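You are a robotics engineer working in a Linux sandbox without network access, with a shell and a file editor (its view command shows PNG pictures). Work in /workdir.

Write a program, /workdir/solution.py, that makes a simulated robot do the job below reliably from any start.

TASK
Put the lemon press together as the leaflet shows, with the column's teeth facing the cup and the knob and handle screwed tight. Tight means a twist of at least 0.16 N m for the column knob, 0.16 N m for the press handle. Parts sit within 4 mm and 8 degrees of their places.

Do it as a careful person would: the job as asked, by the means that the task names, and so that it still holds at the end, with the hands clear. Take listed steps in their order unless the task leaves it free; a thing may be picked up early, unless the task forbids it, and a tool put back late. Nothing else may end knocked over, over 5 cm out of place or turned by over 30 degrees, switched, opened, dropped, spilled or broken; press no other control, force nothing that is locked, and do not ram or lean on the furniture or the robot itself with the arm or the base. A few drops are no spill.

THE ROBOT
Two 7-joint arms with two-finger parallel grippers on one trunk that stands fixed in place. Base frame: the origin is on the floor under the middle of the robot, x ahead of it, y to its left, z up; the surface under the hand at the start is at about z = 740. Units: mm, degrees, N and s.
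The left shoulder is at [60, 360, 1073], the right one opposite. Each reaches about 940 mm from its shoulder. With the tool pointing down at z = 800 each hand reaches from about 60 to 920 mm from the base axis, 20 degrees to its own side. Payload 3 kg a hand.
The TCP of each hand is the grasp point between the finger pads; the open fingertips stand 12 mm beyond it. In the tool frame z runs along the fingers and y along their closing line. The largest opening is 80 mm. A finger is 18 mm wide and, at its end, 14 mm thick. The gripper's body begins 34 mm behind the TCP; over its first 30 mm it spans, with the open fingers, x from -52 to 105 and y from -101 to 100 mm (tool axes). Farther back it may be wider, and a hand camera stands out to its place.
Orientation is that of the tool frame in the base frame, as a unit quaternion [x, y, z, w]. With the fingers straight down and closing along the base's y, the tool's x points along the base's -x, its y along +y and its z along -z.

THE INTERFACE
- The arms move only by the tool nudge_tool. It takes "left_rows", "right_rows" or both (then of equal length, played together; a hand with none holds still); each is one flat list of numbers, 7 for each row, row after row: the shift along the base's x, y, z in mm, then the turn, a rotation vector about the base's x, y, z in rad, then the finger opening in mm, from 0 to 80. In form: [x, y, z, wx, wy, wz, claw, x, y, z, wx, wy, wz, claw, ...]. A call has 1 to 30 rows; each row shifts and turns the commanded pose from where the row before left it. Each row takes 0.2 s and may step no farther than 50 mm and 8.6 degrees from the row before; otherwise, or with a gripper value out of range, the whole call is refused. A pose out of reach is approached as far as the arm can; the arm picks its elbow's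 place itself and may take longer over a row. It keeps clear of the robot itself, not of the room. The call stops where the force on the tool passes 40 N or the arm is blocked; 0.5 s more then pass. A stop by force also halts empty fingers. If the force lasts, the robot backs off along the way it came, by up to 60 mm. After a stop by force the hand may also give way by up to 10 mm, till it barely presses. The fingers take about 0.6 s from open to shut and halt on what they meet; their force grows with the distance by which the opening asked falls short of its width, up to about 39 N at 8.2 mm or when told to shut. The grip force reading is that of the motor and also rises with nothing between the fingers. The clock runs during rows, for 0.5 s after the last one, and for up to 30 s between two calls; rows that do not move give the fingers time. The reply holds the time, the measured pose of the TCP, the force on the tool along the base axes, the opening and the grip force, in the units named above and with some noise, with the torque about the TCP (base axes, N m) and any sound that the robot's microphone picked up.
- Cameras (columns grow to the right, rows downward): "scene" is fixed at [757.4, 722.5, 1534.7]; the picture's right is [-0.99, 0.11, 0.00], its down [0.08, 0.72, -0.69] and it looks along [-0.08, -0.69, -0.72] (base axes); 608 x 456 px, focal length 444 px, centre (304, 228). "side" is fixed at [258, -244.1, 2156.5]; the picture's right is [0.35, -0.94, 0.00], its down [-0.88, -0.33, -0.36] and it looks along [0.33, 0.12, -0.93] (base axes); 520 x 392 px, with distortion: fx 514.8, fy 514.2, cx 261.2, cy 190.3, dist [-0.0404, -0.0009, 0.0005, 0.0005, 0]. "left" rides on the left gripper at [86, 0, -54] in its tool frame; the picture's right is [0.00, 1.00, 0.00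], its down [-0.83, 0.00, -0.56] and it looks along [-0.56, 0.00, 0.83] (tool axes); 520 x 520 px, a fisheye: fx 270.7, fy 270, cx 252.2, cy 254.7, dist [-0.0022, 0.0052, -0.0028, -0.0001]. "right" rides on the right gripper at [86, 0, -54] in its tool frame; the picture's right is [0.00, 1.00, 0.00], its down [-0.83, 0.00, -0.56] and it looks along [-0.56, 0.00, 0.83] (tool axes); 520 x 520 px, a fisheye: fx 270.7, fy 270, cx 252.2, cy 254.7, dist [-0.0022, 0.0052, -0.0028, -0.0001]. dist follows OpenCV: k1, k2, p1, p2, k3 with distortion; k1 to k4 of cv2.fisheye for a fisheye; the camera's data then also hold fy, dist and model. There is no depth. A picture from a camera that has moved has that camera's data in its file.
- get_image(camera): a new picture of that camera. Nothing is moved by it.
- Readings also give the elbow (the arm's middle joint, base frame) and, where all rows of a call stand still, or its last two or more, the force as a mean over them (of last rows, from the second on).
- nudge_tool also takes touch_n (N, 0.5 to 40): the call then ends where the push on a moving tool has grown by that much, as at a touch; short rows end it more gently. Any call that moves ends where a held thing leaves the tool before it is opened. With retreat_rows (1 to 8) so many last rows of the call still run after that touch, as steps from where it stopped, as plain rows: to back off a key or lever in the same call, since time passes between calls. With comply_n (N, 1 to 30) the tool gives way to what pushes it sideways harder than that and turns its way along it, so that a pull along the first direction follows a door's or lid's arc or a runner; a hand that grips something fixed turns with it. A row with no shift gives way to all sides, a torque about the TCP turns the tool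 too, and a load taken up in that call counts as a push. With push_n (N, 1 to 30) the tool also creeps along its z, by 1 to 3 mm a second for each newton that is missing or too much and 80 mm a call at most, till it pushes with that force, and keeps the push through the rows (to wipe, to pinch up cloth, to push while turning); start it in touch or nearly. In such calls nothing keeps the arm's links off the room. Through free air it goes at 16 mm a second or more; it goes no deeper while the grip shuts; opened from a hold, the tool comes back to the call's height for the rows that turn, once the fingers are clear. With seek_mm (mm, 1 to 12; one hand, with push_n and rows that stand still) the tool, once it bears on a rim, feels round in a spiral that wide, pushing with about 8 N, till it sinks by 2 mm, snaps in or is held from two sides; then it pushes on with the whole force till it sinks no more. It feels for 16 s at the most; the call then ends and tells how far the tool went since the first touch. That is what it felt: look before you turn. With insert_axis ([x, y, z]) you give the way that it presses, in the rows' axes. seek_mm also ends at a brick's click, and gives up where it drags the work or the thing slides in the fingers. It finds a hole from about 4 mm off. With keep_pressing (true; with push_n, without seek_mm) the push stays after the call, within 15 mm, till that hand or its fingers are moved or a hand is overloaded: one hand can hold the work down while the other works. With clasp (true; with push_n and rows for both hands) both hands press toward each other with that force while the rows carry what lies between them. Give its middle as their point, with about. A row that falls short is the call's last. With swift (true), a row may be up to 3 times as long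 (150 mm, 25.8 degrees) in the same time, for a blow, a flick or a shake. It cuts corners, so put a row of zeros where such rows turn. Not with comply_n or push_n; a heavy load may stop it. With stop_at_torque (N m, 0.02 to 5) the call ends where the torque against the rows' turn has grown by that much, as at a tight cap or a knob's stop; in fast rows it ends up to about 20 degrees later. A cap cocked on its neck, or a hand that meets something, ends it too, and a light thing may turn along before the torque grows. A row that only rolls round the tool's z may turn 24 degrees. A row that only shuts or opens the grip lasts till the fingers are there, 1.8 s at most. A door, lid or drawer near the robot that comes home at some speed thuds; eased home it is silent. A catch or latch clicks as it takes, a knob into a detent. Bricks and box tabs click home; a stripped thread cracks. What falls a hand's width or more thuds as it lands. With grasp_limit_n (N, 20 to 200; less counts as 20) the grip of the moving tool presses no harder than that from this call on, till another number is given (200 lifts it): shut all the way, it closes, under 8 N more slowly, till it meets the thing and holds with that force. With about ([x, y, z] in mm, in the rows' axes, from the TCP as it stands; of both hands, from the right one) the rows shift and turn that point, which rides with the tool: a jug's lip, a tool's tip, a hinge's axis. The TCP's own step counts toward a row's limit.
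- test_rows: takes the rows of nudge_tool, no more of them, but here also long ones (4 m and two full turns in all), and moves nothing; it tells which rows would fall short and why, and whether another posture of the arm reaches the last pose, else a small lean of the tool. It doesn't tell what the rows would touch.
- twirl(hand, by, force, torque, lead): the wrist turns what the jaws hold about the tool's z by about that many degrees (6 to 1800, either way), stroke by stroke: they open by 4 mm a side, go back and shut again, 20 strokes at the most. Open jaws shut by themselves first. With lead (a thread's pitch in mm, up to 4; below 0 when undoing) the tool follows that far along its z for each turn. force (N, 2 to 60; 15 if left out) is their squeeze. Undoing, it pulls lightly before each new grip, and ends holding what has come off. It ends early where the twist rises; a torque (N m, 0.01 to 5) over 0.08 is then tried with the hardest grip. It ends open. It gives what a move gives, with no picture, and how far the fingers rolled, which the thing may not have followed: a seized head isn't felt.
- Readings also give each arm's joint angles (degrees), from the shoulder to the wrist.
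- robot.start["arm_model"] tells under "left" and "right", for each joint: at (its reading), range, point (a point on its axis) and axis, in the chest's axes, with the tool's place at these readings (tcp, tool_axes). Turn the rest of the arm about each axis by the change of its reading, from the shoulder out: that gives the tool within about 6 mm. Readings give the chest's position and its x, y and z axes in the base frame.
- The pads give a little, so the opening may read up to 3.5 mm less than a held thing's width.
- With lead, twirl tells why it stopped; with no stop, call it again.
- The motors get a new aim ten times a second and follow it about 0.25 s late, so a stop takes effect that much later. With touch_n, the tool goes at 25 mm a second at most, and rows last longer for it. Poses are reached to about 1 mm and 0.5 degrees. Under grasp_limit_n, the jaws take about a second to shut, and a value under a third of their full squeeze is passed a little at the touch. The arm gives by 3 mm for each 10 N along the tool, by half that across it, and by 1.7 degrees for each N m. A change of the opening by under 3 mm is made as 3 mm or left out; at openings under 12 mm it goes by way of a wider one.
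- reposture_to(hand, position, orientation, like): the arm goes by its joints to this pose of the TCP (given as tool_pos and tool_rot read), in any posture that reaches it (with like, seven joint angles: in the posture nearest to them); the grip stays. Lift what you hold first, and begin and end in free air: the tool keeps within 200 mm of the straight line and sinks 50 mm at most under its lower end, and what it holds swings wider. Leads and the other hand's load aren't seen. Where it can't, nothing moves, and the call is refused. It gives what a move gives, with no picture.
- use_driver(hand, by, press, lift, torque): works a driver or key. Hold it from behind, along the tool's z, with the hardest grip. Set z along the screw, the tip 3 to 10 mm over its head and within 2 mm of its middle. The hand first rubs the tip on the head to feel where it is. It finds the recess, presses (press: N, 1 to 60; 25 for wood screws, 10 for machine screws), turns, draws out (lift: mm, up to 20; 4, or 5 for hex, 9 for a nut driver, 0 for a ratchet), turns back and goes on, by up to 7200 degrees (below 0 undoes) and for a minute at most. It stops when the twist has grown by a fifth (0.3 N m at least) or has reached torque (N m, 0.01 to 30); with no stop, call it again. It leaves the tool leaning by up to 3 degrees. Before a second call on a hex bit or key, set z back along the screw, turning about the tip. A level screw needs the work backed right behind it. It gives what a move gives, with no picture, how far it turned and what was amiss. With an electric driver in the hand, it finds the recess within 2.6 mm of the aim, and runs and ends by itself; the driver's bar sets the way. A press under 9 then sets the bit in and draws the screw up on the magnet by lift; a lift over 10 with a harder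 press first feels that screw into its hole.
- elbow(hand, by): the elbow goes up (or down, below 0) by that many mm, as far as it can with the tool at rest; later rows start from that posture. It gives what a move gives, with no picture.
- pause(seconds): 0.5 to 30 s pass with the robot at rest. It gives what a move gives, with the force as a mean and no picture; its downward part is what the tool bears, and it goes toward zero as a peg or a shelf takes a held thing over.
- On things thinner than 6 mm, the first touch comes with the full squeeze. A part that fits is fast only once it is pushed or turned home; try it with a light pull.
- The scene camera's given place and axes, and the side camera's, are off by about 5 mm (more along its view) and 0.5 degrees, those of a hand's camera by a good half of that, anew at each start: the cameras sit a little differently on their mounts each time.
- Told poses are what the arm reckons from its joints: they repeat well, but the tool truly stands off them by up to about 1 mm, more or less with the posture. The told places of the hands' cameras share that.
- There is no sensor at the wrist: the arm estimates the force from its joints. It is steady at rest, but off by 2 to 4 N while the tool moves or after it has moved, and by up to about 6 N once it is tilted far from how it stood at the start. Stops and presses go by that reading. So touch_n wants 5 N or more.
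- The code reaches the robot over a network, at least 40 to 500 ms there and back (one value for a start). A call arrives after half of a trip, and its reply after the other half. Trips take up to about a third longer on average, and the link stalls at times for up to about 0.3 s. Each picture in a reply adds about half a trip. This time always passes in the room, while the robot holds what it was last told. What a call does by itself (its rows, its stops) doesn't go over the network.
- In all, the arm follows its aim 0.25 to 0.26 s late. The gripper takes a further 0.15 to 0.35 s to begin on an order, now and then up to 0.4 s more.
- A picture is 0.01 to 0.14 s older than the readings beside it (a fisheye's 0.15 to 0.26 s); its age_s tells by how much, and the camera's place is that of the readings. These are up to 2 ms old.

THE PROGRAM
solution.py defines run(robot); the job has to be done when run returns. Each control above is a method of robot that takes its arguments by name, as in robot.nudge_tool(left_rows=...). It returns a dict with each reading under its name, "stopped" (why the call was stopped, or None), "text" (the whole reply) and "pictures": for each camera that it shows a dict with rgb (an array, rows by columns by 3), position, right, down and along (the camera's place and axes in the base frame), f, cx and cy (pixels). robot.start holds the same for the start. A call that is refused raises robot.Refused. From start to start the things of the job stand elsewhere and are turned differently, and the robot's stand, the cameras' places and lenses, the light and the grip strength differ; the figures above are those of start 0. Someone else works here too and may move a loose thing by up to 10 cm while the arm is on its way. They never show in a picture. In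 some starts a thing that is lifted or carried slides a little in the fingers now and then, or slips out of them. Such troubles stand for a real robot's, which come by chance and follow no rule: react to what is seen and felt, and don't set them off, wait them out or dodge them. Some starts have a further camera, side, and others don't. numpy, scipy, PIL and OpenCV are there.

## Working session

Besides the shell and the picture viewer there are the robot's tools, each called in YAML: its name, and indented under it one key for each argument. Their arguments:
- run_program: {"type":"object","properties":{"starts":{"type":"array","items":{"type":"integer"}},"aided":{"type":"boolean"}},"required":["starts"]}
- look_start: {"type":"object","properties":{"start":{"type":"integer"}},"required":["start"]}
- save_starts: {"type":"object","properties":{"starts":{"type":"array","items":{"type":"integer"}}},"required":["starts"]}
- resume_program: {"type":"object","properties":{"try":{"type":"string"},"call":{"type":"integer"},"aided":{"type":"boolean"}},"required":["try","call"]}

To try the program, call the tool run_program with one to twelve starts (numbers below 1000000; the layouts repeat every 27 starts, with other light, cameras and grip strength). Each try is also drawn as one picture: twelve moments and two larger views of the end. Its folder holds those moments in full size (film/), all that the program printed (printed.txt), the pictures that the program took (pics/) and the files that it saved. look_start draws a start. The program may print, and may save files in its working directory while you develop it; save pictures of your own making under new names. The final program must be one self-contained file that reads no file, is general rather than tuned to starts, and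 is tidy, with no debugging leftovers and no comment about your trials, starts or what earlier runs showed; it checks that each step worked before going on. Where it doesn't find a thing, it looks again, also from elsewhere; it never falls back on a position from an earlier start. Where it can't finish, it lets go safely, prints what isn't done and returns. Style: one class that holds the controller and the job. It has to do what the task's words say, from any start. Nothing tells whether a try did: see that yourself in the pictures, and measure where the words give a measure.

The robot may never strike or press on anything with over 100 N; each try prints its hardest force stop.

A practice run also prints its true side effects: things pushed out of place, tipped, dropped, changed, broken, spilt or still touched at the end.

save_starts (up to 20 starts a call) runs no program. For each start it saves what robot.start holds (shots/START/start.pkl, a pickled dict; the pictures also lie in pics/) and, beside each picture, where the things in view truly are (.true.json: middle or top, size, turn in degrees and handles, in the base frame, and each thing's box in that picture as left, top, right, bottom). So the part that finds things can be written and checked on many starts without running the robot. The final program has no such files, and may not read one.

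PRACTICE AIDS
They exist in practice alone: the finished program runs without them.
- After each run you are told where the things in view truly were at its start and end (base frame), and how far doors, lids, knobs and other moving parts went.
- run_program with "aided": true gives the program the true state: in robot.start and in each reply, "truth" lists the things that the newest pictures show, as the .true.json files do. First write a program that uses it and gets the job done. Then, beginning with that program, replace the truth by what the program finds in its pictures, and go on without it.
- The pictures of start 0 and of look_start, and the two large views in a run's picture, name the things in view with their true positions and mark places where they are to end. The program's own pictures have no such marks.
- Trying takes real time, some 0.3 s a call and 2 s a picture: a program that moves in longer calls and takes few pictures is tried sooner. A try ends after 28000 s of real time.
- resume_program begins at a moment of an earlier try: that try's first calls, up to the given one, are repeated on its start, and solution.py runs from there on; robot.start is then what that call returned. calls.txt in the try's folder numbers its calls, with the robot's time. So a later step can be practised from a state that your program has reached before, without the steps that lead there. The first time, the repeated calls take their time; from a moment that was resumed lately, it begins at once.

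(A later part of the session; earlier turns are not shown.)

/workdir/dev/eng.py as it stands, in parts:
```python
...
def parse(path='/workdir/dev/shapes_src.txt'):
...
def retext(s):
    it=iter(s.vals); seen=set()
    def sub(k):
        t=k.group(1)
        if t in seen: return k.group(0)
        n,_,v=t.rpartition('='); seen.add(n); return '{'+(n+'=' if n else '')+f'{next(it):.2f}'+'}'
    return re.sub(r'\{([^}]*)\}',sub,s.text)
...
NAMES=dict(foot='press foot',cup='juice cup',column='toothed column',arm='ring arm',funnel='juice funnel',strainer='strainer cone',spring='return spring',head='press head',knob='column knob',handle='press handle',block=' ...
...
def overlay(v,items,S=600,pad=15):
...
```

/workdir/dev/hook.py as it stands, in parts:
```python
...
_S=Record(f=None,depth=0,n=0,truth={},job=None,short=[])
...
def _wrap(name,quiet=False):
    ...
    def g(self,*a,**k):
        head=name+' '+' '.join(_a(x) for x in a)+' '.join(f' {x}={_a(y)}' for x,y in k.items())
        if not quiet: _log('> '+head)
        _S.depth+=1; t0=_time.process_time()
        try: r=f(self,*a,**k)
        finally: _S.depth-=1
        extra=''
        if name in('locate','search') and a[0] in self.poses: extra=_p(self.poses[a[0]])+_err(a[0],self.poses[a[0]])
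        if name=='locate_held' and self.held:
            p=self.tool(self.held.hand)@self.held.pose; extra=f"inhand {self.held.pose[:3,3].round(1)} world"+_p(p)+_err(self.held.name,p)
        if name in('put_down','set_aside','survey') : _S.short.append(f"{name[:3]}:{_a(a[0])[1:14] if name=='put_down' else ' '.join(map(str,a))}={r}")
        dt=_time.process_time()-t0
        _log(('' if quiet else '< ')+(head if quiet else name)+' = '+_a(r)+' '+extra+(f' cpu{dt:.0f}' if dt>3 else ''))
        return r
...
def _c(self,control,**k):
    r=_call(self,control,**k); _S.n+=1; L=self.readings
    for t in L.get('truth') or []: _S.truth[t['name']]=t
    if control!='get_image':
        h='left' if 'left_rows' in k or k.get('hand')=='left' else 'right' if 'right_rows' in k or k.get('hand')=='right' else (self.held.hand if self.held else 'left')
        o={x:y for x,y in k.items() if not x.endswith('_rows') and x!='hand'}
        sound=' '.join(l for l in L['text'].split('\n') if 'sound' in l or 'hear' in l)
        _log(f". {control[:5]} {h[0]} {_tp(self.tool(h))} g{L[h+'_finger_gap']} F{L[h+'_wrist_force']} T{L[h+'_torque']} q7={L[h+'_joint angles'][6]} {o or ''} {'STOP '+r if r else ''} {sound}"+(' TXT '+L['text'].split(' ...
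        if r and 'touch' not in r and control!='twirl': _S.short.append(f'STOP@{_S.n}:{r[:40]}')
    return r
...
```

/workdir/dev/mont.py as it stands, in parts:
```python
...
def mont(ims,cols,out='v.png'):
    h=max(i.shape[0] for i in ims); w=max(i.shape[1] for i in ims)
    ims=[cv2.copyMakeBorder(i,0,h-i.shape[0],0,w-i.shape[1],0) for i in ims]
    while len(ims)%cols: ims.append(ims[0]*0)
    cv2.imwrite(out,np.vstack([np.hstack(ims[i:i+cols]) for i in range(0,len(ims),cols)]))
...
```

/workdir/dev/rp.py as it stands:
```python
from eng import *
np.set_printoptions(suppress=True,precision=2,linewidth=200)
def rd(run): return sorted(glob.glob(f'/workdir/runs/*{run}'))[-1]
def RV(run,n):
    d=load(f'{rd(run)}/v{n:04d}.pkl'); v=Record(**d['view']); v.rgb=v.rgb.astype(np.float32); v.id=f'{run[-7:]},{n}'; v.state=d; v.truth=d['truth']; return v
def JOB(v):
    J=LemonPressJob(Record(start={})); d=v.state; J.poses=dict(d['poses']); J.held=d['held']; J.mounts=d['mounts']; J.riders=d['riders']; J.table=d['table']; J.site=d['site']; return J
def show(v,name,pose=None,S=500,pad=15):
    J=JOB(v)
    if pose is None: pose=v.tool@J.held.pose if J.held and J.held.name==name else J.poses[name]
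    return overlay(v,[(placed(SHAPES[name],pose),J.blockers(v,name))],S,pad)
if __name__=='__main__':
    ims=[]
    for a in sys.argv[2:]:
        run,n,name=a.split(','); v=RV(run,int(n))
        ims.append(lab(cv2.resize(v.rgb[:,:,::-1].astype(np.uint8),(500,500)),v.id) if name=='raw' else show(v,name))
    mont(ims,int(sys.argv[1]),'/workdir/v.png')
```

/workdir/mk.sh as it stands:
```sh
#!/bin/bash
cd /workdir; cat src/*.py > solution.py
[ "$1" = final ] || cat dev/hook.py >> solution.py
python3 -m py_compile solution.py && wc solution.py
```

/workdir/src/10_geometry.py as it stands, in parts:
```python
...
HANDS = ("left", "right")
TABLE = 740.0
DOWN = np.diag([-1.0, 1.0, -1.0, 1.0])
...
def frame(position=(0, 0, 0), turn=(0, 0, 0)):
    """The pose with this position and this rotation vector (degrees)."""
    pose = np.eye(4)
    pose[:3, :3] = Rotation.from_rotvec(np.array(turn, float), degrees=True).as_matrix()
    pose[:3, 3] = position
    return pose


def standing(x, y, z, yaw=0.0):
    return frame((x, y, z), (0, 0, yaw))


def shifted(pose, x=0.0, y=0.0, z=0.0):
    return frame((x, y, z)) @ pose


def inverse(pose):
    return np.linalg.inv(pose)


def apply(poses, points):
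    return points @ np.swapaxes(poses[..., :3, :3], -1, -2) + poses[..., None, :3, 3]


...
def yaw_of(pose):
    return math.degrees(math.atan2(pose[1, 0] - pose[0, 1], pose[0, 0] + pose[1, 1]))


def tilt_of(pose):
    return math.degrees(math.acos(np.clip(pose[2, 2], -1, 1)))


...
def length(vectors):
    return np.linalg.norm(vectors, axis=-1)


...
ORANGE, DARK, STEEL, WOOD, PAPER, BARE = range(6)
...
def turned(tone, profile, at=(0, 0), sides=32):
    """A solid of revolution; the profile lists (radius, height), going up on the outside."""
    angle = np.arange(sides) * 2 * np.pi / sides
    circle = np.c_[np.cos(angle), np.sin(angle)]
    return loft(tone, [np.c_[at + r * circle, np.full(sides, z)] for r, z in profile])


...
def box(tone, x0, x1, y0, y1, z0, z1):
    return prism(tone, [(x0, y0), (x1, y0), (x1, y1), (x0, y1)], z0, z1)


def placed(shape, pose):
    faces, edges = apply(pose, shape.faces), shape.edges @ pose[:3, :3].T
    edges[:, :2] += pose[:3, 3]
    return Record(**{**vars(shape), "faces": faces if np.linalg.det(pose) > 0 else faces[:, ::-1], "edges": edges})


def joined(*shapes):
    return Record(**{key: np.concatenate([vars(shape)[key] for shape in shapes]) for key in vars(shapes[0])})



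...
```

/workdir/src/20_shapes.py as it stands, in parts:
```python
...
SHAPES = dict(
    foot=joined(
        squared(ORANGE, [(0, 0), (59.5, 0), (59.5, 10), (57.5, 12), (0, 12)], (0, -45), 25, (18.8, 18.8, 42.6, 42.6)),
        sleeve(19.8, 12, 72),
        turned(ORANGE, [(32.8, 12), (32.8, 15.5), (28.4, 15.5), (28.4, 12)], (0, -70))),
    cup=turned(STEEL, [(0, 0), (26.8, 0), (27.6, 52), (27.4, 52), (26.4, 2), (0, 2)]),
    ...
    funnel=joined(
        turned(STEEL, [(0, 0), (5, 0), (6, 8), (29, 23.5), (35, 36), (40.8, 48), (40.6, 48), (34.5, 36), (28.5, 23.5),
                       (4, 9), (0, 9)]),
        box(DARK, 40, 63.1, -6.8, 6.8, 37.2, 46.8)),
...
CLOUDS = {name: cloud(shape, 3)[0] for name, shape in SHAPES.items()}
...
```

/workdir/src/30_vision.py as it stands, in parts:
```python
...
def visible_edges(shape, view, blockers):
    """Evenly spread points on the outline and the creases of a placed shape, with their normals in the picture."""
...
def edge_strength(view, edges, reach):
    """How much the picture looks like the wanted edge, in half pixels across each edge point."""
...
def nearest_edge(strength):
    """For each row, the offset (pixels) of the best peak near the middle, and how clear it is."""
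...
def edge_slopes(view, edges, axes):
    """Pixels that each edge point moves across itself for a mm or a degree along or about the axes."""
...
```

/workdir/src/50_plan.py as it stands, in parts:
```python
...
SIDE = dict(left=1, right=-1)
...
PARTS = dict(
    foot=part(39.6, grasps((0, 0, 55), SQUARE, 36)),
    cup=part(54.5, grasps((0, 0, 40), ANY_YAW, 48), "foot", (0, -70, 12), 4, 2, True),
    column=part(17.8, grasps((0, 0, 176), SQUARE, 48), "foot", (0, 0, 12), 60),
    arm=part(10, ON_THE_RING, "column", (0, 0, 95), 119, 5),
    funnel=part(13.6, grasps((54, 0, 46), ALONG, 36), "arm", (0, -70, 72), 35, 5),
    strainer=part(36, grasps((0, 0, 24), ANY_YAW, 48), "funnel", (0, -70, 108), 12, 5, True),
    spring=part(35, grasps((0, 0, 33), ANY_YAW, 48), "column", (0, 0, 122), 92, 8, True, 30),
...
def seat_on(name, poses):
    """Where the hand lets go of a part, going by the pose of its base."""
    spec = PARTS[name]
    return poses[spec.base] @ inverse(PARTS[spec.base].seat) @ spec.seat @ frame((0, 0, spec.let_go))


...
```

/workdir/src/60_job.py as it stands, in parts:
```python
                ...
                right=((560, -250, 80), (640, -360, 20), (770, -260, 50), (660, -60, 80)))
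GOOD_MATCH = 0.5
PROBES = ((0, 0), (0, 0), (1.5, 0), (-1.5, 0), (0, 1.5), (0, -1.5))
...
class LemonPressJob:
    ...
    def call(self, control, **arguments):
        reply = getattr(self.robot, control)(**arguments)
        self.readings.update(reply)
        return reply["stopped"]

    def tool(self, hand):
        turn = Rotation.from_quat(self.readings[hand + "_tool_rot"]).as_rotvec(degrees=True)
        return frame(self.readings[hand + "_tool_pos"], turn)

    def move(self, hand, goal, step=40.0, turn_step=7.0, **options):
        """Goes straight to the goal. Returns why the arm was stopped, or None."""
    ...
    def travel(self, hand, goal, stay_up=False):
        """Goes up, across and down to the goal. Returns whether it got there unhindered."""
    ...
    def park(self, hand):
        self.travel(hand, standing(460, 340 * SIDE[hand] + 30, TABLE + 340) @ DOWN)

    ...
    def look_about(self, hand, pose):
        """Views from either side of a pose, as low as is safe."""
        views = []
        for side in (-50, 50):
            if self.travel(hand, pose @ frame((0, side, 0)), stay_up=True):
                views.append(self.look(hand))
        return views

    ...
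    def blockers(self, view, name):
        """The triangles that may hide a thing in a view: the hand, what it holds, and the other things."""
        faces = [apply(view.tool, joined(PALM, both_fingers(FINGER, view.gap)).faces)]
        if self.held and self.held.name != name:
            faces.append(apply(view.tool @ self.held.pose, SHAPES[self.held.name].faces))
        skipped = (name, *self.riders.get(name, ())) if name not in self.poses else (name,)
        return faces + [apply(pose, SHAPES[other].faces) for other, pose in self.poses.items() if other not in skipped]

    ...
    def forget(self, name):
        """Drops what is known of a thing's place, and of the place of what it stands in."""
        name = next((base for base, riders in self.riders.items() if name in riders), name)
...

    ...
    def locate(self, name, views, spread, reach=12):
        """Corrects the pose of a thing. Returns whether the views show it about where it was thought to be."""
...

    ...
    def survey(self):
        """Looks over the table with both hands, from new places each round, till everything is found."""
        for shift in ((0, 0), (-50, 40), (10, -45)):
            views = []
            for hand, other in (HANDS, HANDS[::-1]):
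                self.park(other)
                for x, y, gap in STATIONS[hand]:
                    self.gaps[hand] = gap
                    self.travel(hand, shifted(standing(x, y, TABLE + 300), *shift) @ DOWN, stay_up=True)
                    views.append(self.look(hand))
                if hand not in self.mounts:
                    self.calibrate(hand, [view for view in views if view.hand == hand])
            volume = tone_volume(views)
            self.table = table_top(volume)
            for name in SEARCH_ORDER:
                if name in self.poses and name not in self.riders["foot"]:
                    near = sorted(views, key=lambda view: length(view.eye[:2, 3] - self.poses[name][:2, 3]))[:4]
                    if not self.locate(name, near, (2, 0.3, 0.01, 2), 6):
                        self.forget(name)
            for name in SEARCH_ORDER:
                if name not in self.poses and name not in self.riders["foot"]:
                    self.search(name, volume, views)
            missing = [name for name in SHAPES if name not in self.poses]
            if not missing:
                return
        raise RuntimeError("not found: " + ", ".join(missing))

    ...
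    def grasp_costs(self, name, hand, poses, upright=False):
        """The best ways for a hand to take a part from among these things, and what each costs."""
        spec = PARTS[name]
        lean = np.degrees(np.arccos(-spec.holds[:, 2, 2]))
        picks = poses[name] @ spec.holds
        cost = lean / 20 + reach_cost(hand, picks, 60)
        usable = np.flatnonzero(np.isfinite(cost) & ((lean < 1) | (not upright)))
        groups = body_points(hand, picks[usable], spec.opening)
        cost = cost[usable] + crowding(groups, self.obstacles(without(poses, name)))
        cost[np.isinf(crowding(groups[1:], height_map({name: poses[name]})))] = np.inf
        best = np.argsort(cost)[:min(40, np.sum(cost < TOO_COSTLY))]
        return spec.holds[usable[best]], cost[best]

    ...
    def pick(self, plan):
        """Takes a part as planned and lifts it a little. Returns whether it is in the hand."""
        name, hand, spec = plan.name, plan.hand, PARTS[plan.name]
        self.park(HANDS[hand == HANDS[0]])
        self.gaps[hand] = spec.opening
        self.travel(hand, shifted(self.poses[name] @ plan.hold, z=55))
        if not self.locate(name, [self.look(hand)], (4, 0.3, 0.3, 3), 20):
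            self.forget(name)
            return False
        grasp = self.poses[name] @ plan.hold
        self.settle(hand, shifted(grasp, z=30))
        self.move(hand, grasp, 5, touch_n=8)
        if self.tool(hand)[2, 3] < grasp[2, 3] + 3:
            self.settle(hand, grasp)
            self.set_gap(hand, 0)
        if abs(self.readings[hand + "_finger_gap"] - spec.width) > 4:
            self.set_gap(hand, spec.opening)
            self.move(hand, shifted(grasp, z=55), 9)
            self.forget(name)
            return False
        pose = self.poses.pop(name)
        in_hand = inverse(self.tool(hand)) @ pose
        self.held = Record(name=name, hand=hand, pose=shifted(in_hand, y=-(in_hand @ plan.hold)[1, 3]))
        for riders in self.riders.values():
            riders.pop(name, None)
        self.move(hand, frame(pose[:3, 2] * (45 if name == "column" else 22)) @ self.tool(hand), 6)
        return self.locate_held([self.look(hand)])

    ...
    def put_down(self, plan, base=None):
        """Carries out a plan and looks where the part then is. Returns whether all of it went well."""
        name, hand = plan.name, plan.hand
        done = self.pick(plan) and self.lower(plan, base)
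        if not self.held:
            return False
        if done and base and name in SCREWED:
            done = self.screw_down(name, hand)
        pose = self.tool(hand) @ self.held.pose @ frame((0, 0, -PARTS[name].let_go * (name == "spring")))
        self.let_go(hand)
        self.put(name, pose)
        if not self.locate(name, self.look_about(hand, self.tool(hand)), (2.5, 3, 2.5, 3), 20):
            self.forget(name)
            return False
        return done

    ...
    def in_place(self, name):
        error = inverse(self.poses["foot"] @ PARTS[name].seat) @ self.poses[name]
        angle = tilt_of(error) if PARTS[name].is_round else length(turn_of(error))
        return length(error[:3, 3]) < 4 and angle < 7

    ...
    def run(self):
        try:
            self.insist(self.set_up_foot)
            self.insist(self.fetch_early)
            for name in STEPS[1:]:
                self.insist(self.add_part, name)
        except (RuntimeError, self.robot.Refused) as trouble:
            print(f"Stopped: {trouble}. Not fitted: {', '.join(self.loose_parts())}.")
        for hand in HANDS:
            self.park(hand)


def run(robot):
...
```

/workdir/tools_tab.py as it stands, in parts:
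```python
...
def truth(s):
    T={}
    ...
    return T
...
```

View /workdir/v.png

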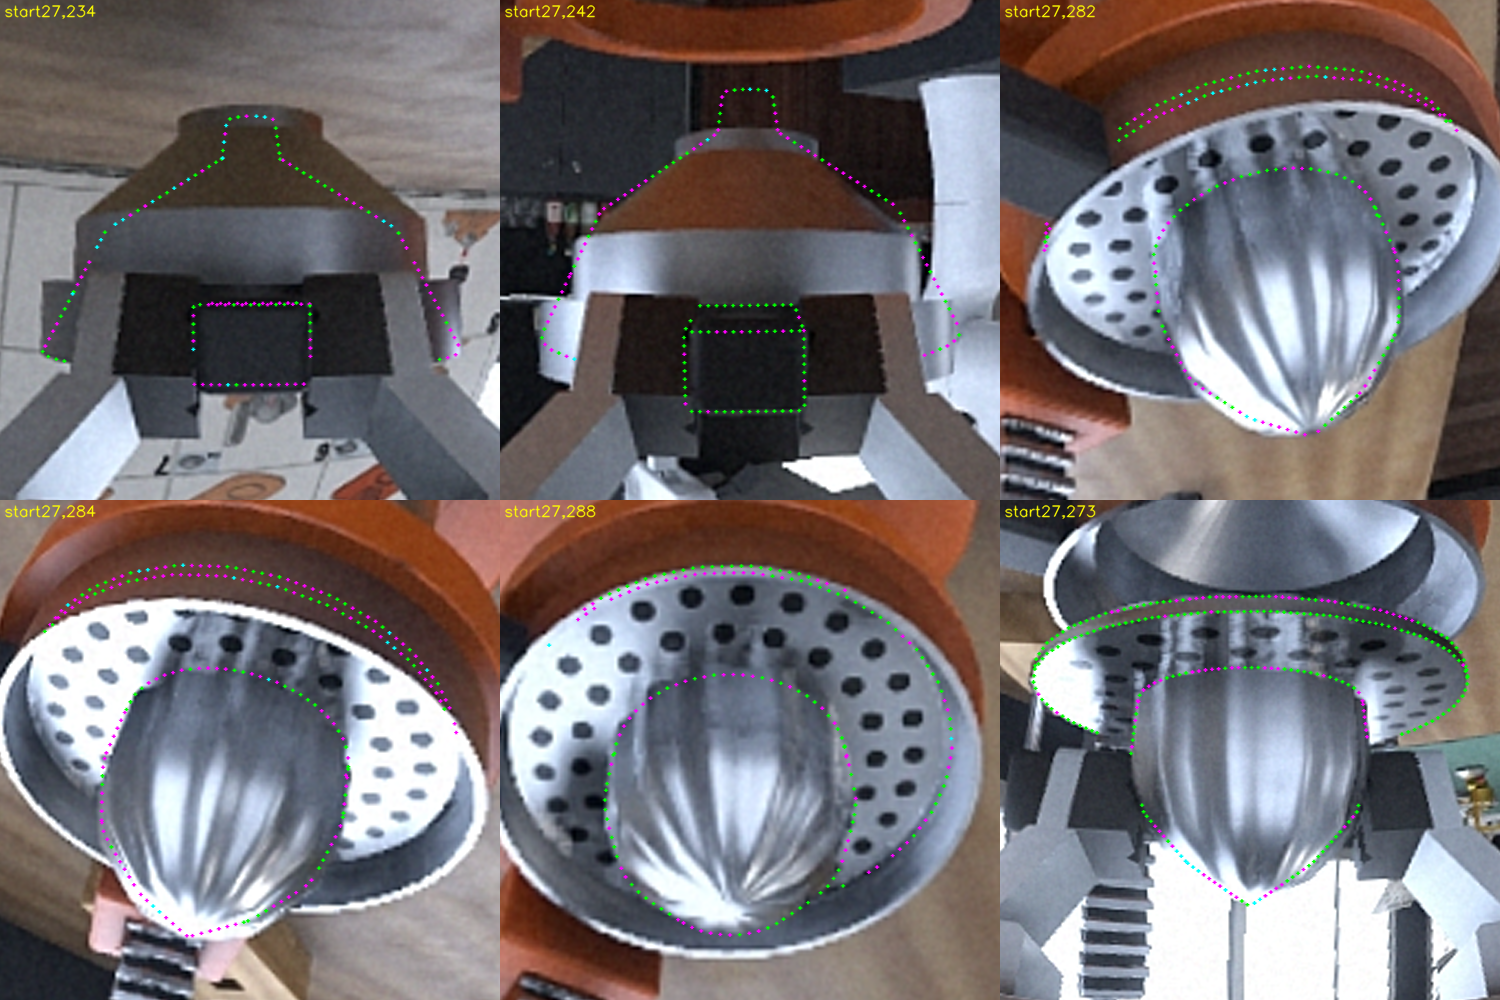

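```bash
cd /workdir && cat dev/ba.py; cat dev/shapes_src.txt | head -30
```

```text
from eng import *
import scipy.sparse as sp, scipy.sparse.linalg as sla, time
def rundir(s): return glob.glob(f'/workdir/runs/01[567]_start{s}')[0]
class BA:
    """bodies: dict key->Record(name,T0,sig,x); views with .cam key; obs (view, bodykey, [occluder keys])"""
    def __init__(s,S,free=(),told=False):
        s.S=S; s.free=free; s.told=told; s.bodies={}; s.obs=[]; s.views=[]
        s.cams=pickle.load(open('cams.pkl','rb')) if os.path.exists('cams.pkl') else {}
        s.P0={n:S[n].vals.copy() for n in S}; s.vsig=np.array([.35,.35,.35,.06,.06,.06]); s.fixcam=False
    def view(s,v,start):
        v.cam=(start,v.hand); v.x=np.zeros(6); s.cams.setdefault(v.cam,np.zeros(6)); s.views.append(v); s.seteye(v); return v
    def seteye(s,v):
        v.eye=(v.told if s.told else v.tool@MOUNT)@frame(*s.cams[v.cam].reshape(2,3))@frame(*v.x.reshape(2,3))
        v.tool2=v.eye@inverse(MOUNT@frame(*s.cams[v.cam].reshape(2,3)))
    def body(s,key,name,T,sig): 
        if key not in s.bodies: s.bodies[key]=Record(name=name,T0=T,sig=np.array(sig,float),x=np.zeros(6))
    def T(s,k): b=s.bodies[k]; return b.T0@frame(*b.x.reshape(2,3))
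    def meshes(s):
        s.M={n:build(s.S[n]) for n in s.S}; s.D={}
        for n in s.free:
            P=s.S[n].vals; D=[]
            for i in range(len(P)):
                m=build(s.S[n],P+np.eye(len(P))[i]*1e-4)
                D.append((m.edges[:,:2]-s.M[n].edges[:,:2])/1e-4 if m.edges.shape==s.M[n].edges.shape else s.M[n].edges[:,:2]*0)
            s.D[n]=np.array(D)
    def blockers(s,v,occ): return [hand_faces(v)]*(not hasattr(v,'own'))+[apply(s.T(k),s.M[s.bodies[k].name].faces) for k in occ]
    def step(s,scale=1.0,reach=4,wide=2.5):
        s.meshes(); idx={}; pri=[]; cur=[]
        def add(k,sig,x): idx[k]=np.arange(len(pri),len(pri)+len(sig)); pri.extend(sig); cur.extend(x)
        for k in {v.cam for v in s.views}: add(('c',k),[1e-3]*6 if s.fixcam else [3,3,4,.4,.4,.4],s.cams[k]*(not s.fixcam))
        for i,v in enumerate(s.views): add(('v',id(v)),s.vsig*(.02 if hasattr(v,'own') else 1),v.x)
        for k,b in s.bodies.items(): add(('b',k),b.sig,b.x)
        for n in s.free: add(('s',n),[1.5]*len(s.P0[n]),(s.S[n].vals-s.P0[n]))
        N=len(pri); rows=[np.arange(N)]; cols=[np.arange(N)]; vals=[1/np.array(pri)**2]; g=-np.array(cur)/np.array(pri)**2; st={}
        for v,k,occ in s.obs:
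            b=s.bodies[k]; T=s.T(k); e=visible_edges(placed(s.M[b.name],T),v,s.blockers(v,occ))
            if len(e.points)<8: continue
            o,c=nearest_edge(edge_strength(v,e,reach))
            Jb=edge_slopes(v,e,T); Jc=-edge_slopes(v,e,v.eye); J=[Jb,Jc,Jc]; I=[idx['b',k],idx['c',v.cam],idx['v',id(v)]]
            if b.name in s.free:
                D=s.D[b.name][:,e.index]; d=D[:,:,0]+(D[:,:,1]-D[:,:,0])*e.share[:,None]
                J.append(np.einsum('pnk,nk->np',d,Jb[:,:3])); I.append(idx['s',b.name])
            J=np.hstack(J); I=np.concatenate(I); w=c/(1+(o/scale)**2)**2
            rows.append(np.repeat(I,len(I))); cols.append(np.tile(I,len(I))); vals.append(((J.T*w)@J).ravel()); g[I]+=(J.T*w)@o
            st.setdefault(b.name,[]).append(np.mean(np.sqrt(c)*np.exp(-o**2/1.5)))
        d=sla.spsolve(sp.csc_matrix((np.concatenate(vals),(np.concatenate(rows),np.concatenate(cols)))),g)*1.3
        for (t,k),I in idx.items():
            if t=='c': s.cams[k]=s.cams[k]+d[I]
            if t=='b': s.bodies[k].x+=d[I]
            if t=='s': s.S[k].vals=s.S[k].vals+d[I]
        for v in s.views: v.x+=d[idx['v',id(v)]]; s.seteye(v)
        print(' '.join(f'{n}:{np.mean(x):.2f}' for n,x in st.items()),'verr',np.std([v.x for v in s.views],0).round(2))
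    def initcam(s):
        s.meshes()
        for cam in {v.cam for v in s.views}:
            if s.cams[cam].any(): continue
            for span in (16,8):
                J=[];St=[]; sig=np.array([2,2,3,.3,.3,.3])
                for v,k,occ in s.obs:
                    if v.cam!=cam: continue
                    e=visible_edges(placed(s.M[s.bodies[k].name],s.T(k)),v,[hand_faces(v)])
                    if len(e.points)>8: J.append(-edge_slopes(v,e,v.eye)*sig); St.append(edge_strength(v,e,span))
                s.cams[cam]=s.cams[cam]+sig*search_step(np.vstack(J),np.vstack(St),span)
                for v in s.views: s.seteye(v)
    def show(s,v,k,S=480):
        occ=[o for w,kk,o in s.obs if w is v and kk==k][0]
        return overlay(v,[(placed(s.M[s.bodies[k].name],s.T(k)),s.blockers(v,occ))],S)
    def savecams(s): pickle.dump(s.cams,open('cams.pkl','wb'))
    def saveshapes(s): open('shapes_src.txt','w').write(''.join(f'{n} = {retext(s.S[n])}' for n in s.S))
    def add_truth(s,v,start,names,tag=None,maxd=520,loose=1):
        """parts as the picture's own truth list has them"""
        keys={}
        for n in s.S:
            t=v.truth.get(NAMES.get(n))
            if not t or t['tilt']>3: continue
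            k=(start,n,tuple(t['centre']),t['yaw']); keys[n]=k
            ontable=t['foot_top_z'][0]==740; xy=1.5 if n in('arm','head','funnel') else .5
            zs=.02 if ontable else .4; ts=.02 if ontable else .6
            s.body(k,n,tpose(n,t),[xy*loose,xy*loose,zs,ts,ts,.4*loose])
        for n in names:
            if n in keys and length(s.T(keys[n])[:3,3]-v.eye[:3,3])<maxd:
                c=s.T(keys[n])[:2,3]
                s.obs.append((v,keys[n],[k for m,k in keys.items() if m!=n and length(s.T(k)[:2,3]-c)<130]))
def closeups(B,names):
    for k in range(28): B.add_truth(B.view(LV('005',k),0),0,names,maxd=330)
    for k in range(5,14): B.add_truth(B.view(LV('006',k),4),4,names,maxd=330)
    for run in ('008','010','011'):
        for f in sorted(glob.glob(f'/workdir/runs/{run}*/*.pkl')):
            if re.search('pre_|rel_|side_(spring|head|done)',f) and not (run=='010' and int(f.split('/')[-1][:3])>9): B.add_truth(B.view(LV(run,int(f.split('/')[-1][:3])),3),3,names,maxd=330)
def survey(B,starts,names):
    for s in starts:
        for k in range(8):
            v=mkview(load(glob.glob(rundir(s)+f'/{k:03d}*.pkl')[0])); v.id=f's{s},{k}'; B.add_truth(B.view(v,s),s,names)
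def fingers(B,v):
    w=Record(**vars(v)); w.tool=np.eye(4); w.told=MOUNT; w.own=True; w.x=np.zeros(6); B.views.append(w); B.seteye(w)
    for side in (0,180):
        k=(id(w),'finger',side); B.body(k,'finger',np.diag([1,1 if side==0 else -1,1,1.])@frame((0,v.gap/2,0)),[.005]*6); B.obs.append((w,k,[]))
    return w
foot = joined(
    squared(ORANGE, [(0, 0), ({a=59.50}, 0), ({a}, 10), ({a}-2, 12), (0, 12)], (0, -45), 25, ({c=18.76}, {c}, {d=42.57}, {d})),
    squared(ORANGE, [({e=19.80}, 12), ({e}, 71), ({e}-1, 72), (10.6, 72), ({h=9.30}, 71), ({h}, 12)], corners=1.2),
    turned(ORANGE, [({r=32.80}, 12), ({r}, {z=15.50}), ({s=28.40}, {z}), ({s}, 12)], (0, -70)))
cup = turned(STEEL, [(0, 0), ({b=26.80}, 0), ({t=27.60}, 52), ({t}-0.2, 52), ({b}-0.4, 2), (0, 2)])
column = joined(
    squared(STEEL, [(0, 0), ({a=8.80}, 0), ({a}, {t=190.00}), (0, {t})]),
    squared(DARK, [(0, {b=76.50}), ({c=13.80}, {b}), ({c}, {u=83.00}), (0, {u})]),
    turned(STEEL, [(0, 189), ({r=3.70}, 189), ({r}, {s=202.00}), (0, {s})], sides=16))
arm = joined(
    squared(ORANGE, [({e=17.80}, 0), ({e}, 25), ({e}-1, 26), (10.6, 26), ({h=9.30}, 25), ({h}, 0)], corners=1.2),
    turned(ORANGE, [({r=46.00}, 0), ({r}, {z=11.70}), ({s=35.90}, {z}), ({s}, 0)], (0, -70)),
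    box(ORANGE, -{w=11.80}, {w}, -28, -16, 0, {z}-0.5))
funnel = joined(
    turned(STEEL, [(0, 0), (5, 0), (6, 8), ({m=29.00}, {n=23.50}), (35, 36), ({t=40.80}, 48), ({t}-0.2, 48), (34.5, 36), ({m}-0.5, {n}), (4, 9), (0, 9)]),
    box(DARK, 40, {63.10}, -{w=6.80}, {w}, {37.20}, {46.80}))
strainer = turned(STEEL, [(0, 0), ({r=37.20}, 0), ({r}, {t=2.05}), ({19.41}, {t}), ({19.87}, 12), ({17.25}, 21), ({9.97}, 29), (0, 36)])
spring = turned(DARK, [({r=17.61}, {b=1.47}), ({r}, {t=33.67}), ({s=14.77}, {t}), ({s}, {b})])
head = joined(
    squared(ORANGE, [({e=18.59}, 0), ({e}, {t=33.80}-1), ({e}-1, {t}), (10.6, {t}), ({h=9.49}, {t}-1), ({h}, 0)], corners=1.2),
    squared(ORANGE, [(0, {b=23.80}), ({w=8.80}, {b}), ({w}, {u=35.80}-1.5), ({w}-1.5, {u}), (0, {u})], (0, {-49.66}), {22.96}, 2),
    turned(STEEL, [(0, 0), ({34.30}, 0), ({32.68}, 9), ({27.55}, 18), ({18.39}, 25), (0, 28)], (0, -70)),
    placed(turned(ORANGE, [(0, 17), ({r=15.02}, 17), ({r}, {l=52.10}), (0, {l})], sides=24), frame((0, 0, {16.80}), (0, 90, 0))),
    turned(STEEL, [(0, 28), ({f=9.99}, 28), ({f}, {g=35.08}), ({s=3.60}, {g}), ({s}, {k=47.00}), (0, {k})], ({41.05}, 0), 16))
knob = turned(DARK, [(0, 0), ({r=14.89}, 0), ({r}, {15.79}), ({10.51}, 20), (0, 20)])
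handle = joined(
    turned(STEEL, [(0, 0), ({r=9.48}, 0), ({r}, {13.93}), ({s=4.86}, {20.63}), ({s}, 65), (0, 65)], sides=24),
    turned(DARK, [(0, {b=62.59}), ({9.08}, {b}), ({g=12.76}, {66.81}), ({g}, {111.23}), ({9.60}, 115), (0, 115)]))
block = box(WOOD, -75, 75, -40, 40, 0, 36)
finger = wire(
```

```bash
cd /workdir && python3 - <<'EOF'
import re
def sub(f,a,b,n=1):
    s=open(f).read(); assert a in s,(f,a); open(f,'w').write(s.replace(a,b) if n==0 else s.replace(a,b,n))
sub('src/60_job.py','np.arccos(-spec.holds[:, 2, 2])','np.arccos(np.clip(-spec.holds[:, 2, 2], -1, 1))')
sub('src/20_shapes.py','''        turned(STEEL, [(0, 0), (5, 0), (6, 8), (29, 23.5), (35, 36), (40.8, 48), (40.6, 48), (34.5, 36), (28.5, 23.5),
                       (4, 9), (0, 9)]),''','''        turned(STEEL, [(0, 0), (12, 0), (12, 4), (34, 22), (34, 35), (40.3, 35), (40.3, 48), (38.5, 48), (38.5, 36.5),
                       (32.5, 36.5), (32.5, 22), (10, 4), (0, 4)]),''')
sub('dev/hook.py',"""q7={L[h+'_joint angles'][6]}""","""E{[int(x) for x in L[h+'_elbow'][1:]]} Q{[int(x) for x in L[h+'_joint angles'][:6]]} q7={L[h+'_joint angles'][6]}""")
sub('dev/hook.py',"if r and 'touch' not in r and control!='twirl': _S.short.append(f'STOP@{_S.n}:{r[:40]}')","if r and 'as much as was asked' not in r and control!='twirl': _S.short.append(f'STOP@{_S.n}:'+r.split('): ')[-1][:26])")
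sub('dev/hook.py',"('put_down','set_aside','survey')","('put_down',)")
EOF
cat > dev/sba.py <<'EOF'
"""refine one shape from logged views"""
from rp import *
import scipy.sparse as sp, scipy.sparse.linalg as sla
def observations(runs,name,maxd=260):
    out=[]
    for run in runs:
        for f in sorted(glob.glob(rd(run)+'/v0*.pkl')):
            v=RV(run,int(f[-8:-4])); J=JOB(v); t=v.truth.get(NAMES[name])
            held=J.held and J.held.name==name
            if not t or not(held or name in J.poses) or (J.held and not held and J.held.hand!=v.hand): continue
            p=v.tool@J.held.pose if held else J.poses[name]
            c=CLOUDS[name]; mid=apply(p,((c.min(0)+c.max(0))/2)[None])[0]
            if length(mid-t['centre'])>6 or length(mid-v.eye[:3,3])>maxd or abs(tilt_of(p)-t['tilt'])>2: continue
            if t['tilt']==0: p=standing(*p[:3,3],yaw_of(p))
            mid=apply(p,((c.min(0)+c.max(0))/2)[None])[0]; e=t['centre']-mid; e[2]=t['foot_top_z'][0]-apply(p,c)[:,2].min()
            p=shifted(p,*e); bl=J.blockers(v,name)
            if visible_edges(placed(SHAPES[name],p),v,bl).points.shape[0]<40: continue
            out.append(Record(v=v,T0=p,x=np.zeros(6),bl=bl,sig=np.array([.7,.7,.5,*[.3 if t['tilt']==0 else 1]*2,.7]))); del v.state
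    return out
def refine(code,P,obs,scales=(3,3,2,2,1.5,1.5,1,1,1,.8,.8)):
    P=np.array(P,float); P0=P.copy(); B=lambda P: eval(code,globals(),{'P':P})
    for sc in scales:
        M=B(P); D=np.array([((m:=B(P+np.eye(len(P))[i]*1e-4)).edges[:,:2]-M.edges[:,:2])/1e-4 if B(P+np.eye(len(P))[i]*1e-4).edges.shape==M.edges.shape else M.edges[:,:2]*0 for i in range(len(P))])
        N=len(P)+6*len(obs); H=np.zeros((N,N)); g=np.zeros(N); ms=[]
        H[range(len(P)),range(len(P))]=1/3**2; g[:len(P)]=-(P-P0)/9
        for k,o in enumerate(obs):
            T=o.T0@frame(*o.x.reshape(2,3)); e=visible_edges(placed(M,T),o.v,o.bl); I=np.r_[:len(P),len(P)+6*k:len(P)+6*k+6]
            H[I[-6:],I[-6:]]+=1/o.sig**2; g[I[-6:]]-=o.x/o.sig**2
            if len(e.points)<8: continue
            off,c=nearest_edge(edge_strength(o.v,e,6)); Jb=edge_slopes(o.v,e,T)
            d=D[:,e.index]; d=d[:,:,0]+(d[:,:,1]-d[:,:,0])*e.share[:,None]
            J=np.hstack([np.einsum('pnk,nk->np',d,Jb[:,:3]),Jb]); w=c/(1+(off/sc)**2)**2/3
            H[np.ix_(I,I)]+=(J.T*w)@J; g[I]+=(J.T*w)@off; ms.append(np.mean(np.sqrt(c)*np.exp(-off**2/1.5)))
        s=np.linalg.solve(H,g)*1.3; P=P+s[:len(P)]
        for k,o in enumerate(obs): o.x=o.x+s[len(P)+6*k:][:6]
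        print(f'{np.mean(ms):.2f}',end=' ')
    print('\nmean pose shift',np.mean([o.x for o in obs],0),'n',len(obs))
    return P,B(P)
def go(name,text,runs,show_n=6,**k):
    open('/tmp/sh.txt','w').write(f'{name} = {text}\n'); s=parse('/tmp/sh.txt')[name]; obs=observations(runs,name,**k)
    s.vals,M=refine(s.code,s.vals,obs); print(retext(s))
    obs.sort(key=lambda o: length(o.v.eye[:3,3]-o.T0[:3,3])); sel=obs[:len(obs)*2//3][::max(1,len(obs)*2//3//show_n)][:show_n]
    mont([overlay(o.v,[(placed(M,o.T0@frame(*o.x.reshape(2,3))),o.bl)],450) for o in sel],3,'/workdir/v.png')
EOF
cd dev; export OMP_NUM_THREADS=1; python3 -c "
from sba import *
go('funnel','''joined(turned(STEEL, [(0, 0), ({a=12}, 0), ({a}, {b=4}), ({c=34}, {d=22}), ({c}, {e=35}), ({f=40.3}, {e}), ({f}, {g=48}), ({h=38.5}, {g}), ({h}, {i=36.5}), ({j=32.5}, {i}), ({j}, {k=22}), ({10}, 4), (0, 4)]),
    box(DARK, 40, {63.10}, -{w=6.80}, {w}, {37.20}, {46.80}))''',['019_start27','019_start28','019_start30','019_start31'],9)"
```

```text
0.38 0.51 0.57 0.60 0.63 0.67 0.67 0.68 0.69 0.70 0.72 
mean pose shift [ 0.06  0.03  0.02 -0.24 -0.38  0.08] n 75
joined(turned(STEEL, [(0, 0), ({a=13.02}, 0), ({a}, {b=3.34}), ({c=34.93}, {d=23.14}), ({c}, {e=35.26}), ({f=40.99}, {e}), ({f}, {g=49.23}), ({h=40.98}, {g}), ({h}, {i=38.10}), ({j=33.44}, {i}), ({j}, {k=21.37}), ({10.00}, 4), (0, 4)]),
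    box(DARK, 40, {63.65}, -{w=6.64}, {w}, {38.40}, {47.98}))
```

View /workdir/v.png

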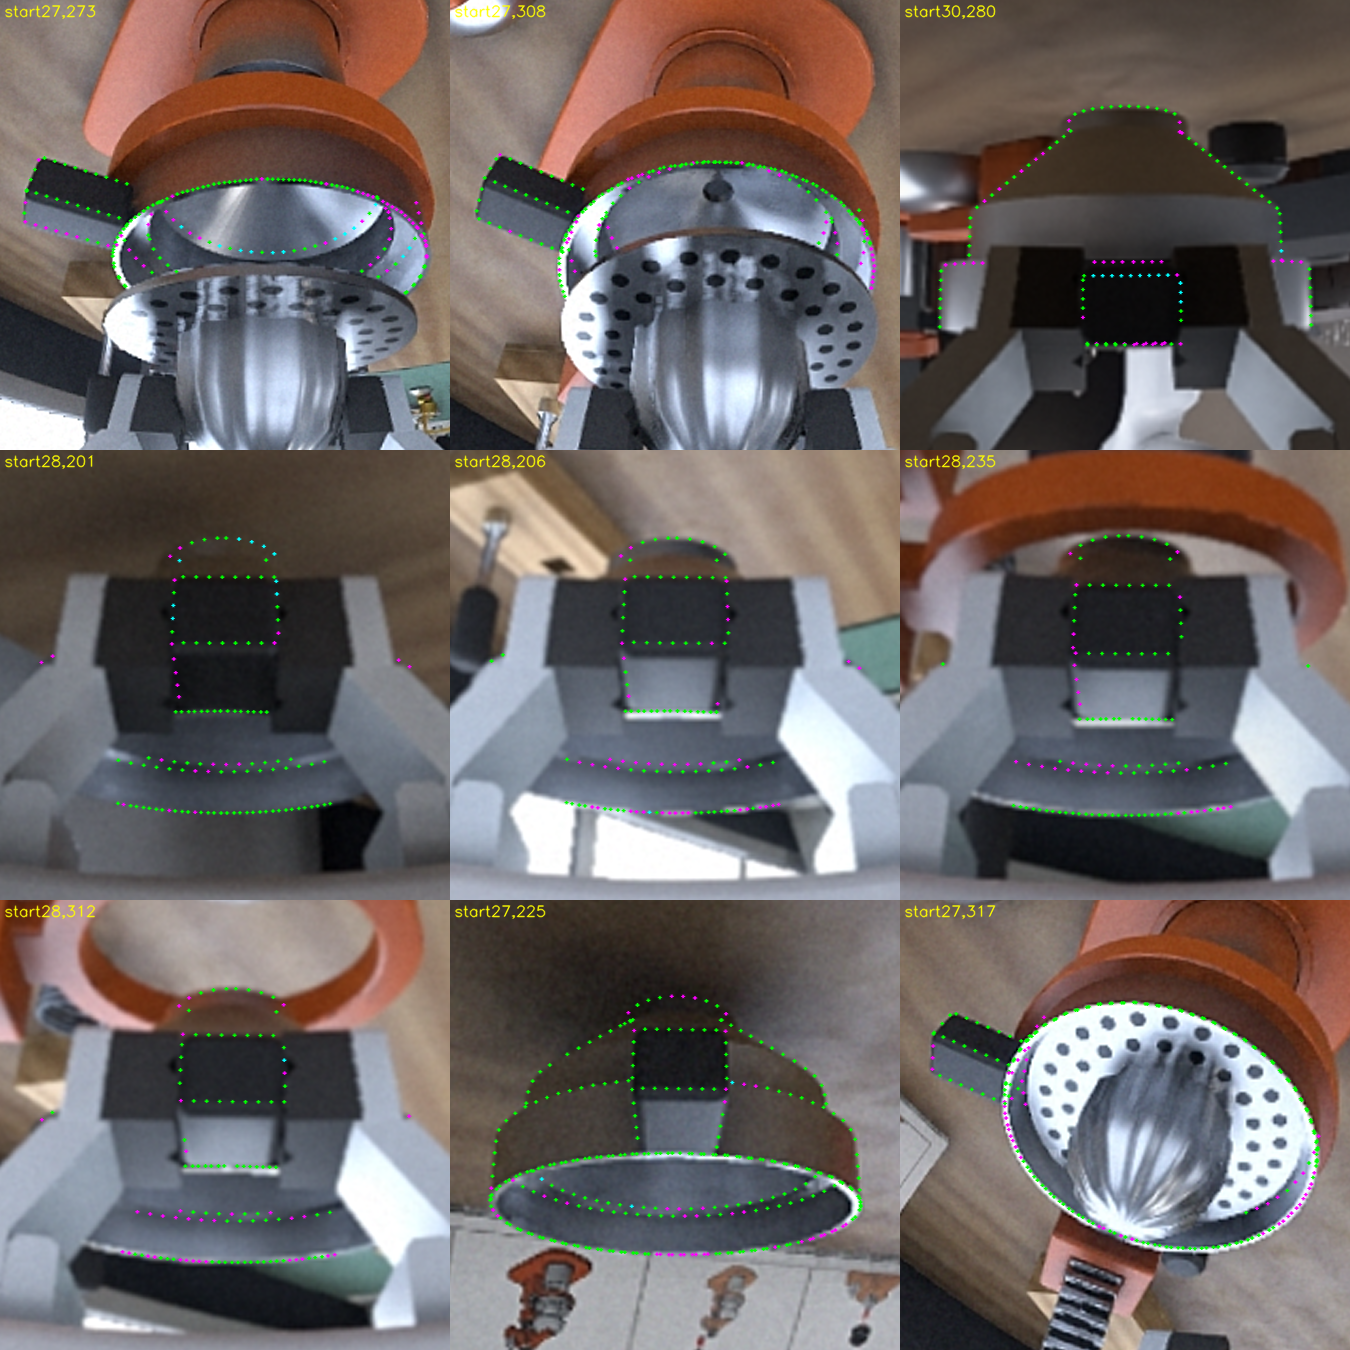

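```bash
cd /workdir && cat > dev/ed.py <<'EOF'
def sub(f,a,b,n=1):
    f=f if '/' in f else __import__('glob').glob(f'/workdir/src/{f}*')[0]
    s=open(f).read(); assert a in s,(f,a); open(f,'w').write(s.replace(a,b) if n==0 else s.replace(a,b,n))
EOF
python3 - <<'EOF'
import sys; sys.path.insert(0,'dev')
from ed import *
sub('20','''[(0, 0), (12, 0), (12, 4), (34, 22), (34, 35), (40.3, 35), (40.3, 48), (38.5, 48), (38.5, 36.5),
                       (32.5, 36.5), (32.5, 22), (10, 4), (0, 4)]),
        box(DARK, 40, 63.1, -6.8, 6.8, 37.2, 46.8)),''','''[(0, 0), (13.8, 0), (13.8, 3.3), (35, 23), (35, 35.2), (41, 35.2), (41, 48.8), (40.4, 48.8),
                       (40.4, 38), (33.4, 38), (33.4, 23), (10, 4), (0, 4)]),
        box(DARK, 40, 63.7, -6.8, 6.8, 38.4, 48)),''')
sub('50','(0, -70, 108)','(0, -70, 110)')
sub('60','''frame((0, 0, -PARTS[name].let_go * (name == "spring")))''','''frame((0, 0, -PARTS[name].let_go * (name == "spring" and bool(base))))''')
sub('60','''        if not self.locate(name, self.look_about(hand, self.tool(hand)), (2.5, 3, 2.5, 3), 20):
            self.forget(name)
            return False
        return done''','''        if not self.locate(name, self.look_about(hand, self.tool(hand)), (2, 2, 2, 2), 20):
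            self.forget(name)
            done = False
        self.park(hand)
        return done''')
sub('60','''        error = inverse(self.poses["foot"] @ PARTS[name].seat) @ self.poses[name]''','''        error = inverse(seat_on(name, self.poses) @ frame((0, 0, -PARTS[name].let_go))) @ self.poses[name]''')
sub('60','''            missing = [name for name in SHAPES if name not in self.poses]
''','''            self.park(hand)
            missing = [name for name in SHAPES if name not in self.poses]
''')
sub('60','''        self.park(HANDS[hand == HANDS[0]])
''','')
sub('60','''        if not self.held:
            return False''','''        if not self.held:
            self.park(hand)
            return False''')
sub('60','''        self.travel(hand, standing(460, 340 * SIDE[hand] + 30, TABLE + 340) @ DOWN)''','''        rest = standing(500, 300 * SIDE[hand] + 60, TABLE + 345) @ DOWN
        if length((rest - self.tool(hand))[:3, 3]) > 10:
            self.move(hand, shifted(self.tool(hand), z=max(0, TABLE + 290 - self.tool(hand)[2, 3])))
            self.call("reposture_to", hand=hand, position=rest[:3, 3].tolist(), orientation=[0, 1, 0, 0],
                      like=list(self.robot.start[hand + "_joint angles"]))''')
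sub('60','GOOD_MATCH = 0.5','GOOD_MATCH = 0.45')
EOF
./mk.sh
```

```text
 1232  7225 62127 solution.py
```

run_program:
  starts: [27,28,30,31]
  aided: true

```text
start 27: the program ran to its end; ended at 1033 s after 447 calls; force stops 0; side effects: none; picture: runs/020_start27/film.png
truly, at the start (base frame, mm): press foot middle [658.0, -35.0, 776.0], turned 79.0 degrees; juice cup middle [717.0, 247.0, 766.0], turned 120.0 degrees; toothed column middle [921.0, 132.0, 847.0], turned -25.0 degrees; ring arm middle [665.0, 130.0, 753.0], turned 74.0 degrees; juice funnel middle [686.0, -394.0, 764.0], turned -154.0 degrees; strainer cone middle [815.0, -142.0, 758.0], turned 98.0 degrees; return spring middle [756.0, 394.0, 758.0], turned 61.0 degrees; press head middle [686.0, -234.0, 763.0], turned 161.0 degrees; column knob middle [788.0, 52.0, 750.0], turned 87.0 degrees; press handle middle [889.0, 64.0, 833.0], turned -115.0 degrees; drying block middle [906.0, 100.0, 764.0], turned -115.0 degrees; press leaflet middle [976.0, -304.0, 873.0], turned -88.0 degrees
truly, at the end (base frame, mm): press foot middle [661.0, -89.0, 776.0], turned -60.0 degrees; juice cup middle [640.0, -101.0, 778.0], turned 91.0 degrees; toothed column middle [700.0, -66.0, 853.0], turned -61.0 degrees; ring arm middle [657.0, -90.0, 848.0], turned -61.0 degrees; juice funnel middle [644.0, -110.0, 837.0], turned -59.0 degrees; strainer cone middle [638.0, -101.0, 868.0], turned 100.0 degrees; return spring middle [701.0, -66.0, 880.0], turned 27.0 degrees; press head middle [667.0, -95.0, 920.0], turned -61.0 degrees; column knob middle [700.0, -66.0, 952.0], turned 71.0 degrees; press handle middle [718.0, -104.0, 991.0], turned -136.0 degrees
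calls 447 wall 643s

start 28: the program ran to its end; ended at 914 s after 508 calls; force stops 0; side effects: none; picture: runs/020_start28/film.png
truly, at the start (base frame, mm): press foot middle [770.0, 86.0, 776.0], turned -86.0 degrees; juice cup middle [716.0, 432.0, 766.0], turned 133.0 degrees; toothed column middle [840.0, 392.0, 847.0], turned -3.0 degrees; ring arm middle [659.0, 297.0, 753.0], turned -132.0 degrees; juice funnel middle [666.0, -376.0, 764.0], turned 150.0 degrees; strainer cone middle [720.0, -202.0, 758.0], turned -55.0 degrees; return spring middle [788.0, 228.0, 758.0], turned 22.0 degrees; press head middle [675.0, -59.0, 763.0], turned 72.0 degrees; column knob middle [568.0, -217.0, 750.0], turned -101.0 degrees; press handle middle [836.0, 317.0, 833.0], turned -93.0 degrees; tap arm middle [630.0, 980.0, 750.0], turned -82.0 degrees; fountain lid middle [715.0, 880.0, 758.0], turned -90.0 degrees; press leaflet middle [974.0, -215.0, 873.0], turned -93.0 degrees
truly, at the end (base frame, mm): press foot middle [662.0, 110.0, 776.0], turned -120.0 degrees; juice cup middle [641.0, 122.0, 778.0], turned 102.0 degrees; toothed column middle [700.0, 88.0, 853.0], turned -121.0 degrees; ring arm middle [658.0, 113.0, 848.0], turned -121.0 degrees; juice funnel middle [635.0, 114.0, 836.0], turned -120.0 degrees; strainer cone middle [640.0, 125.0, 867.0], turned -25.0 degrees; return spring middle [700.0, 88.0, 880.0], turned 5.0 degrees; press head middle [659.0, 101.0, 920.0], turned -121.0 degrees; column knob middle [700.0, 88.0, 952.0], turned -87.0 degrees; press handle middle [677.0, 53.0, 991.0], turned -121.0 degrees
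calls 508 wall 645s

start 30: the program ran to its end; ended at 971 s after 420 calls; force stops 0; side effects: none; picture: runs/020_start30/film.png
truly, at the start (base frame, mm): press foot middle [709.0, 59.0, 776.0], turned -106.0 degrees; juice cup middle [658.0, 459.0, 766.0], turned 132.0 degrees; toothed column middle [802.0, 340.0, 847.0], turned 22.0 degrees; ring arm middle [623.0, 293.0, 753.0], turned 25.0 degrees; juice funnel middle [719.0, -317.0, 764.0], turned -50.0 degrees; strainer cone middle [779.0, -137.0, 758.0], turned -138.0 degrees; return spring middle [826.0, 180.0, 758.0], turned -72.0 degrees; press head middle [656.0, -149.0, 763.0], turned 168.0 degrees; column knob middle [613.0, -265.0, 750.0], turned 5.0 degrees; press handle middle [830.0, 271.0, 833.0], turned -68.0 degrees; drying block middle [815.0, 308.0, 764.0], turned -68.0 degrees
truly, at the end (base frame, mm): press foot middle [656.0, 28.0, 776.0], turned 100.0 degrees; juice cup middle [681.0, 31.0, 778.0], turned 83.0 degrees; toothed column middle [612.0, 21.0, 853.0], turned 98.0 degrees; ring arm middle [660.0, 27.0, 848.0], turned 98.0 degrees; juice funnel middle [679.0, 42.0, 836.0], turned 98.0 degrees; strainer cone middle [683.0, 30.0, 867.0], turned -69.0 degrees; return spring middle [613.0, 20.0, 880.0], turned -96.0 degrees; press head middle [653.0, 36.0, 920.0], turned 98.0 degrees; column knob middle [612.0, 21.0, 952.0], turned 28.0 degrees; press handle middle [608.0, 63.0, 991.0], turned -97.0 degrees
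calls 420 wall 637s put:cup left cost=False

start 31: the program ran to its end; ended at 462 s after 275 calls; force stops 0; side effects: none; picture: runs/020_start31/film.png
truly, at the start (base frame, mm): press foot middle [690.0, 76.0, 776.0], turned -27.0 degrees; juice cup middle [701.0, 474.0, 766.0], turned 77.0 degrees; toothed column middle [772.0, 346.0, 847.0], turned -12.0 degrees; ring arm middle [626.0, 312.0, 753.0], turned 92.0 degrees; juice funnel middle [678.0, -299.0, 764.0], turned 152.0 degrees; strainer cone middle [883.0, 117.0, 758.0], turned -36.0 degrees; return spring middle [866.0, 346.0, 758.0], turned 80.0 degrees; press head middle [745.0, -109.0, 763.0], turned 109.0 degrees; column knob middle [610.0, -147.0, 750.0], turned -120.0 degrees; press handle middle [756.0, 273.0, 833.0], turned -102.0 degrees; drying block middle [765.0, 312.0, 764.0], turned -102.0 degrees; press leaflet middle [948.0, -263.0, 873.0], turned -89.0 degrees
truly, at the end (base frame, mm): press foot middle [657.0, 30.0, 776.0], turned -99.0 degrees; juice cup middle [633.0, 34.0, 778.0], turned 37.0 degrees; toothed column middle [700.0, 23.0, 853.0], turned -99.0 degrees; ring arm middle [652.0, 31.0, 848.0], turned -99.0 degrees; juice funnel middle [630.0, 24.0, 836.0], turned -99.0 degrees; strainer cone middle [631.0, 35.0, 867.0], turned -45.0 degrees; return spring middle [700.0, 24.0, 880.0], turned 60.0 degrees; press head middle [745.0, -109.0, 763.0], turned 109.0 degrees; column knob middle [610.0, -147.0, 750.0], turned -120.0 degrees; press handle middle [756.0, 273.0, 833.0], turned -102.0 degrees; drying block middle [765.0, 312.0, 764.0], turned -102.0 degrees
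Stopped: the spring is out of reach. Not fitted: spring, head, knob, handle.
calls 275 wall 320s
```

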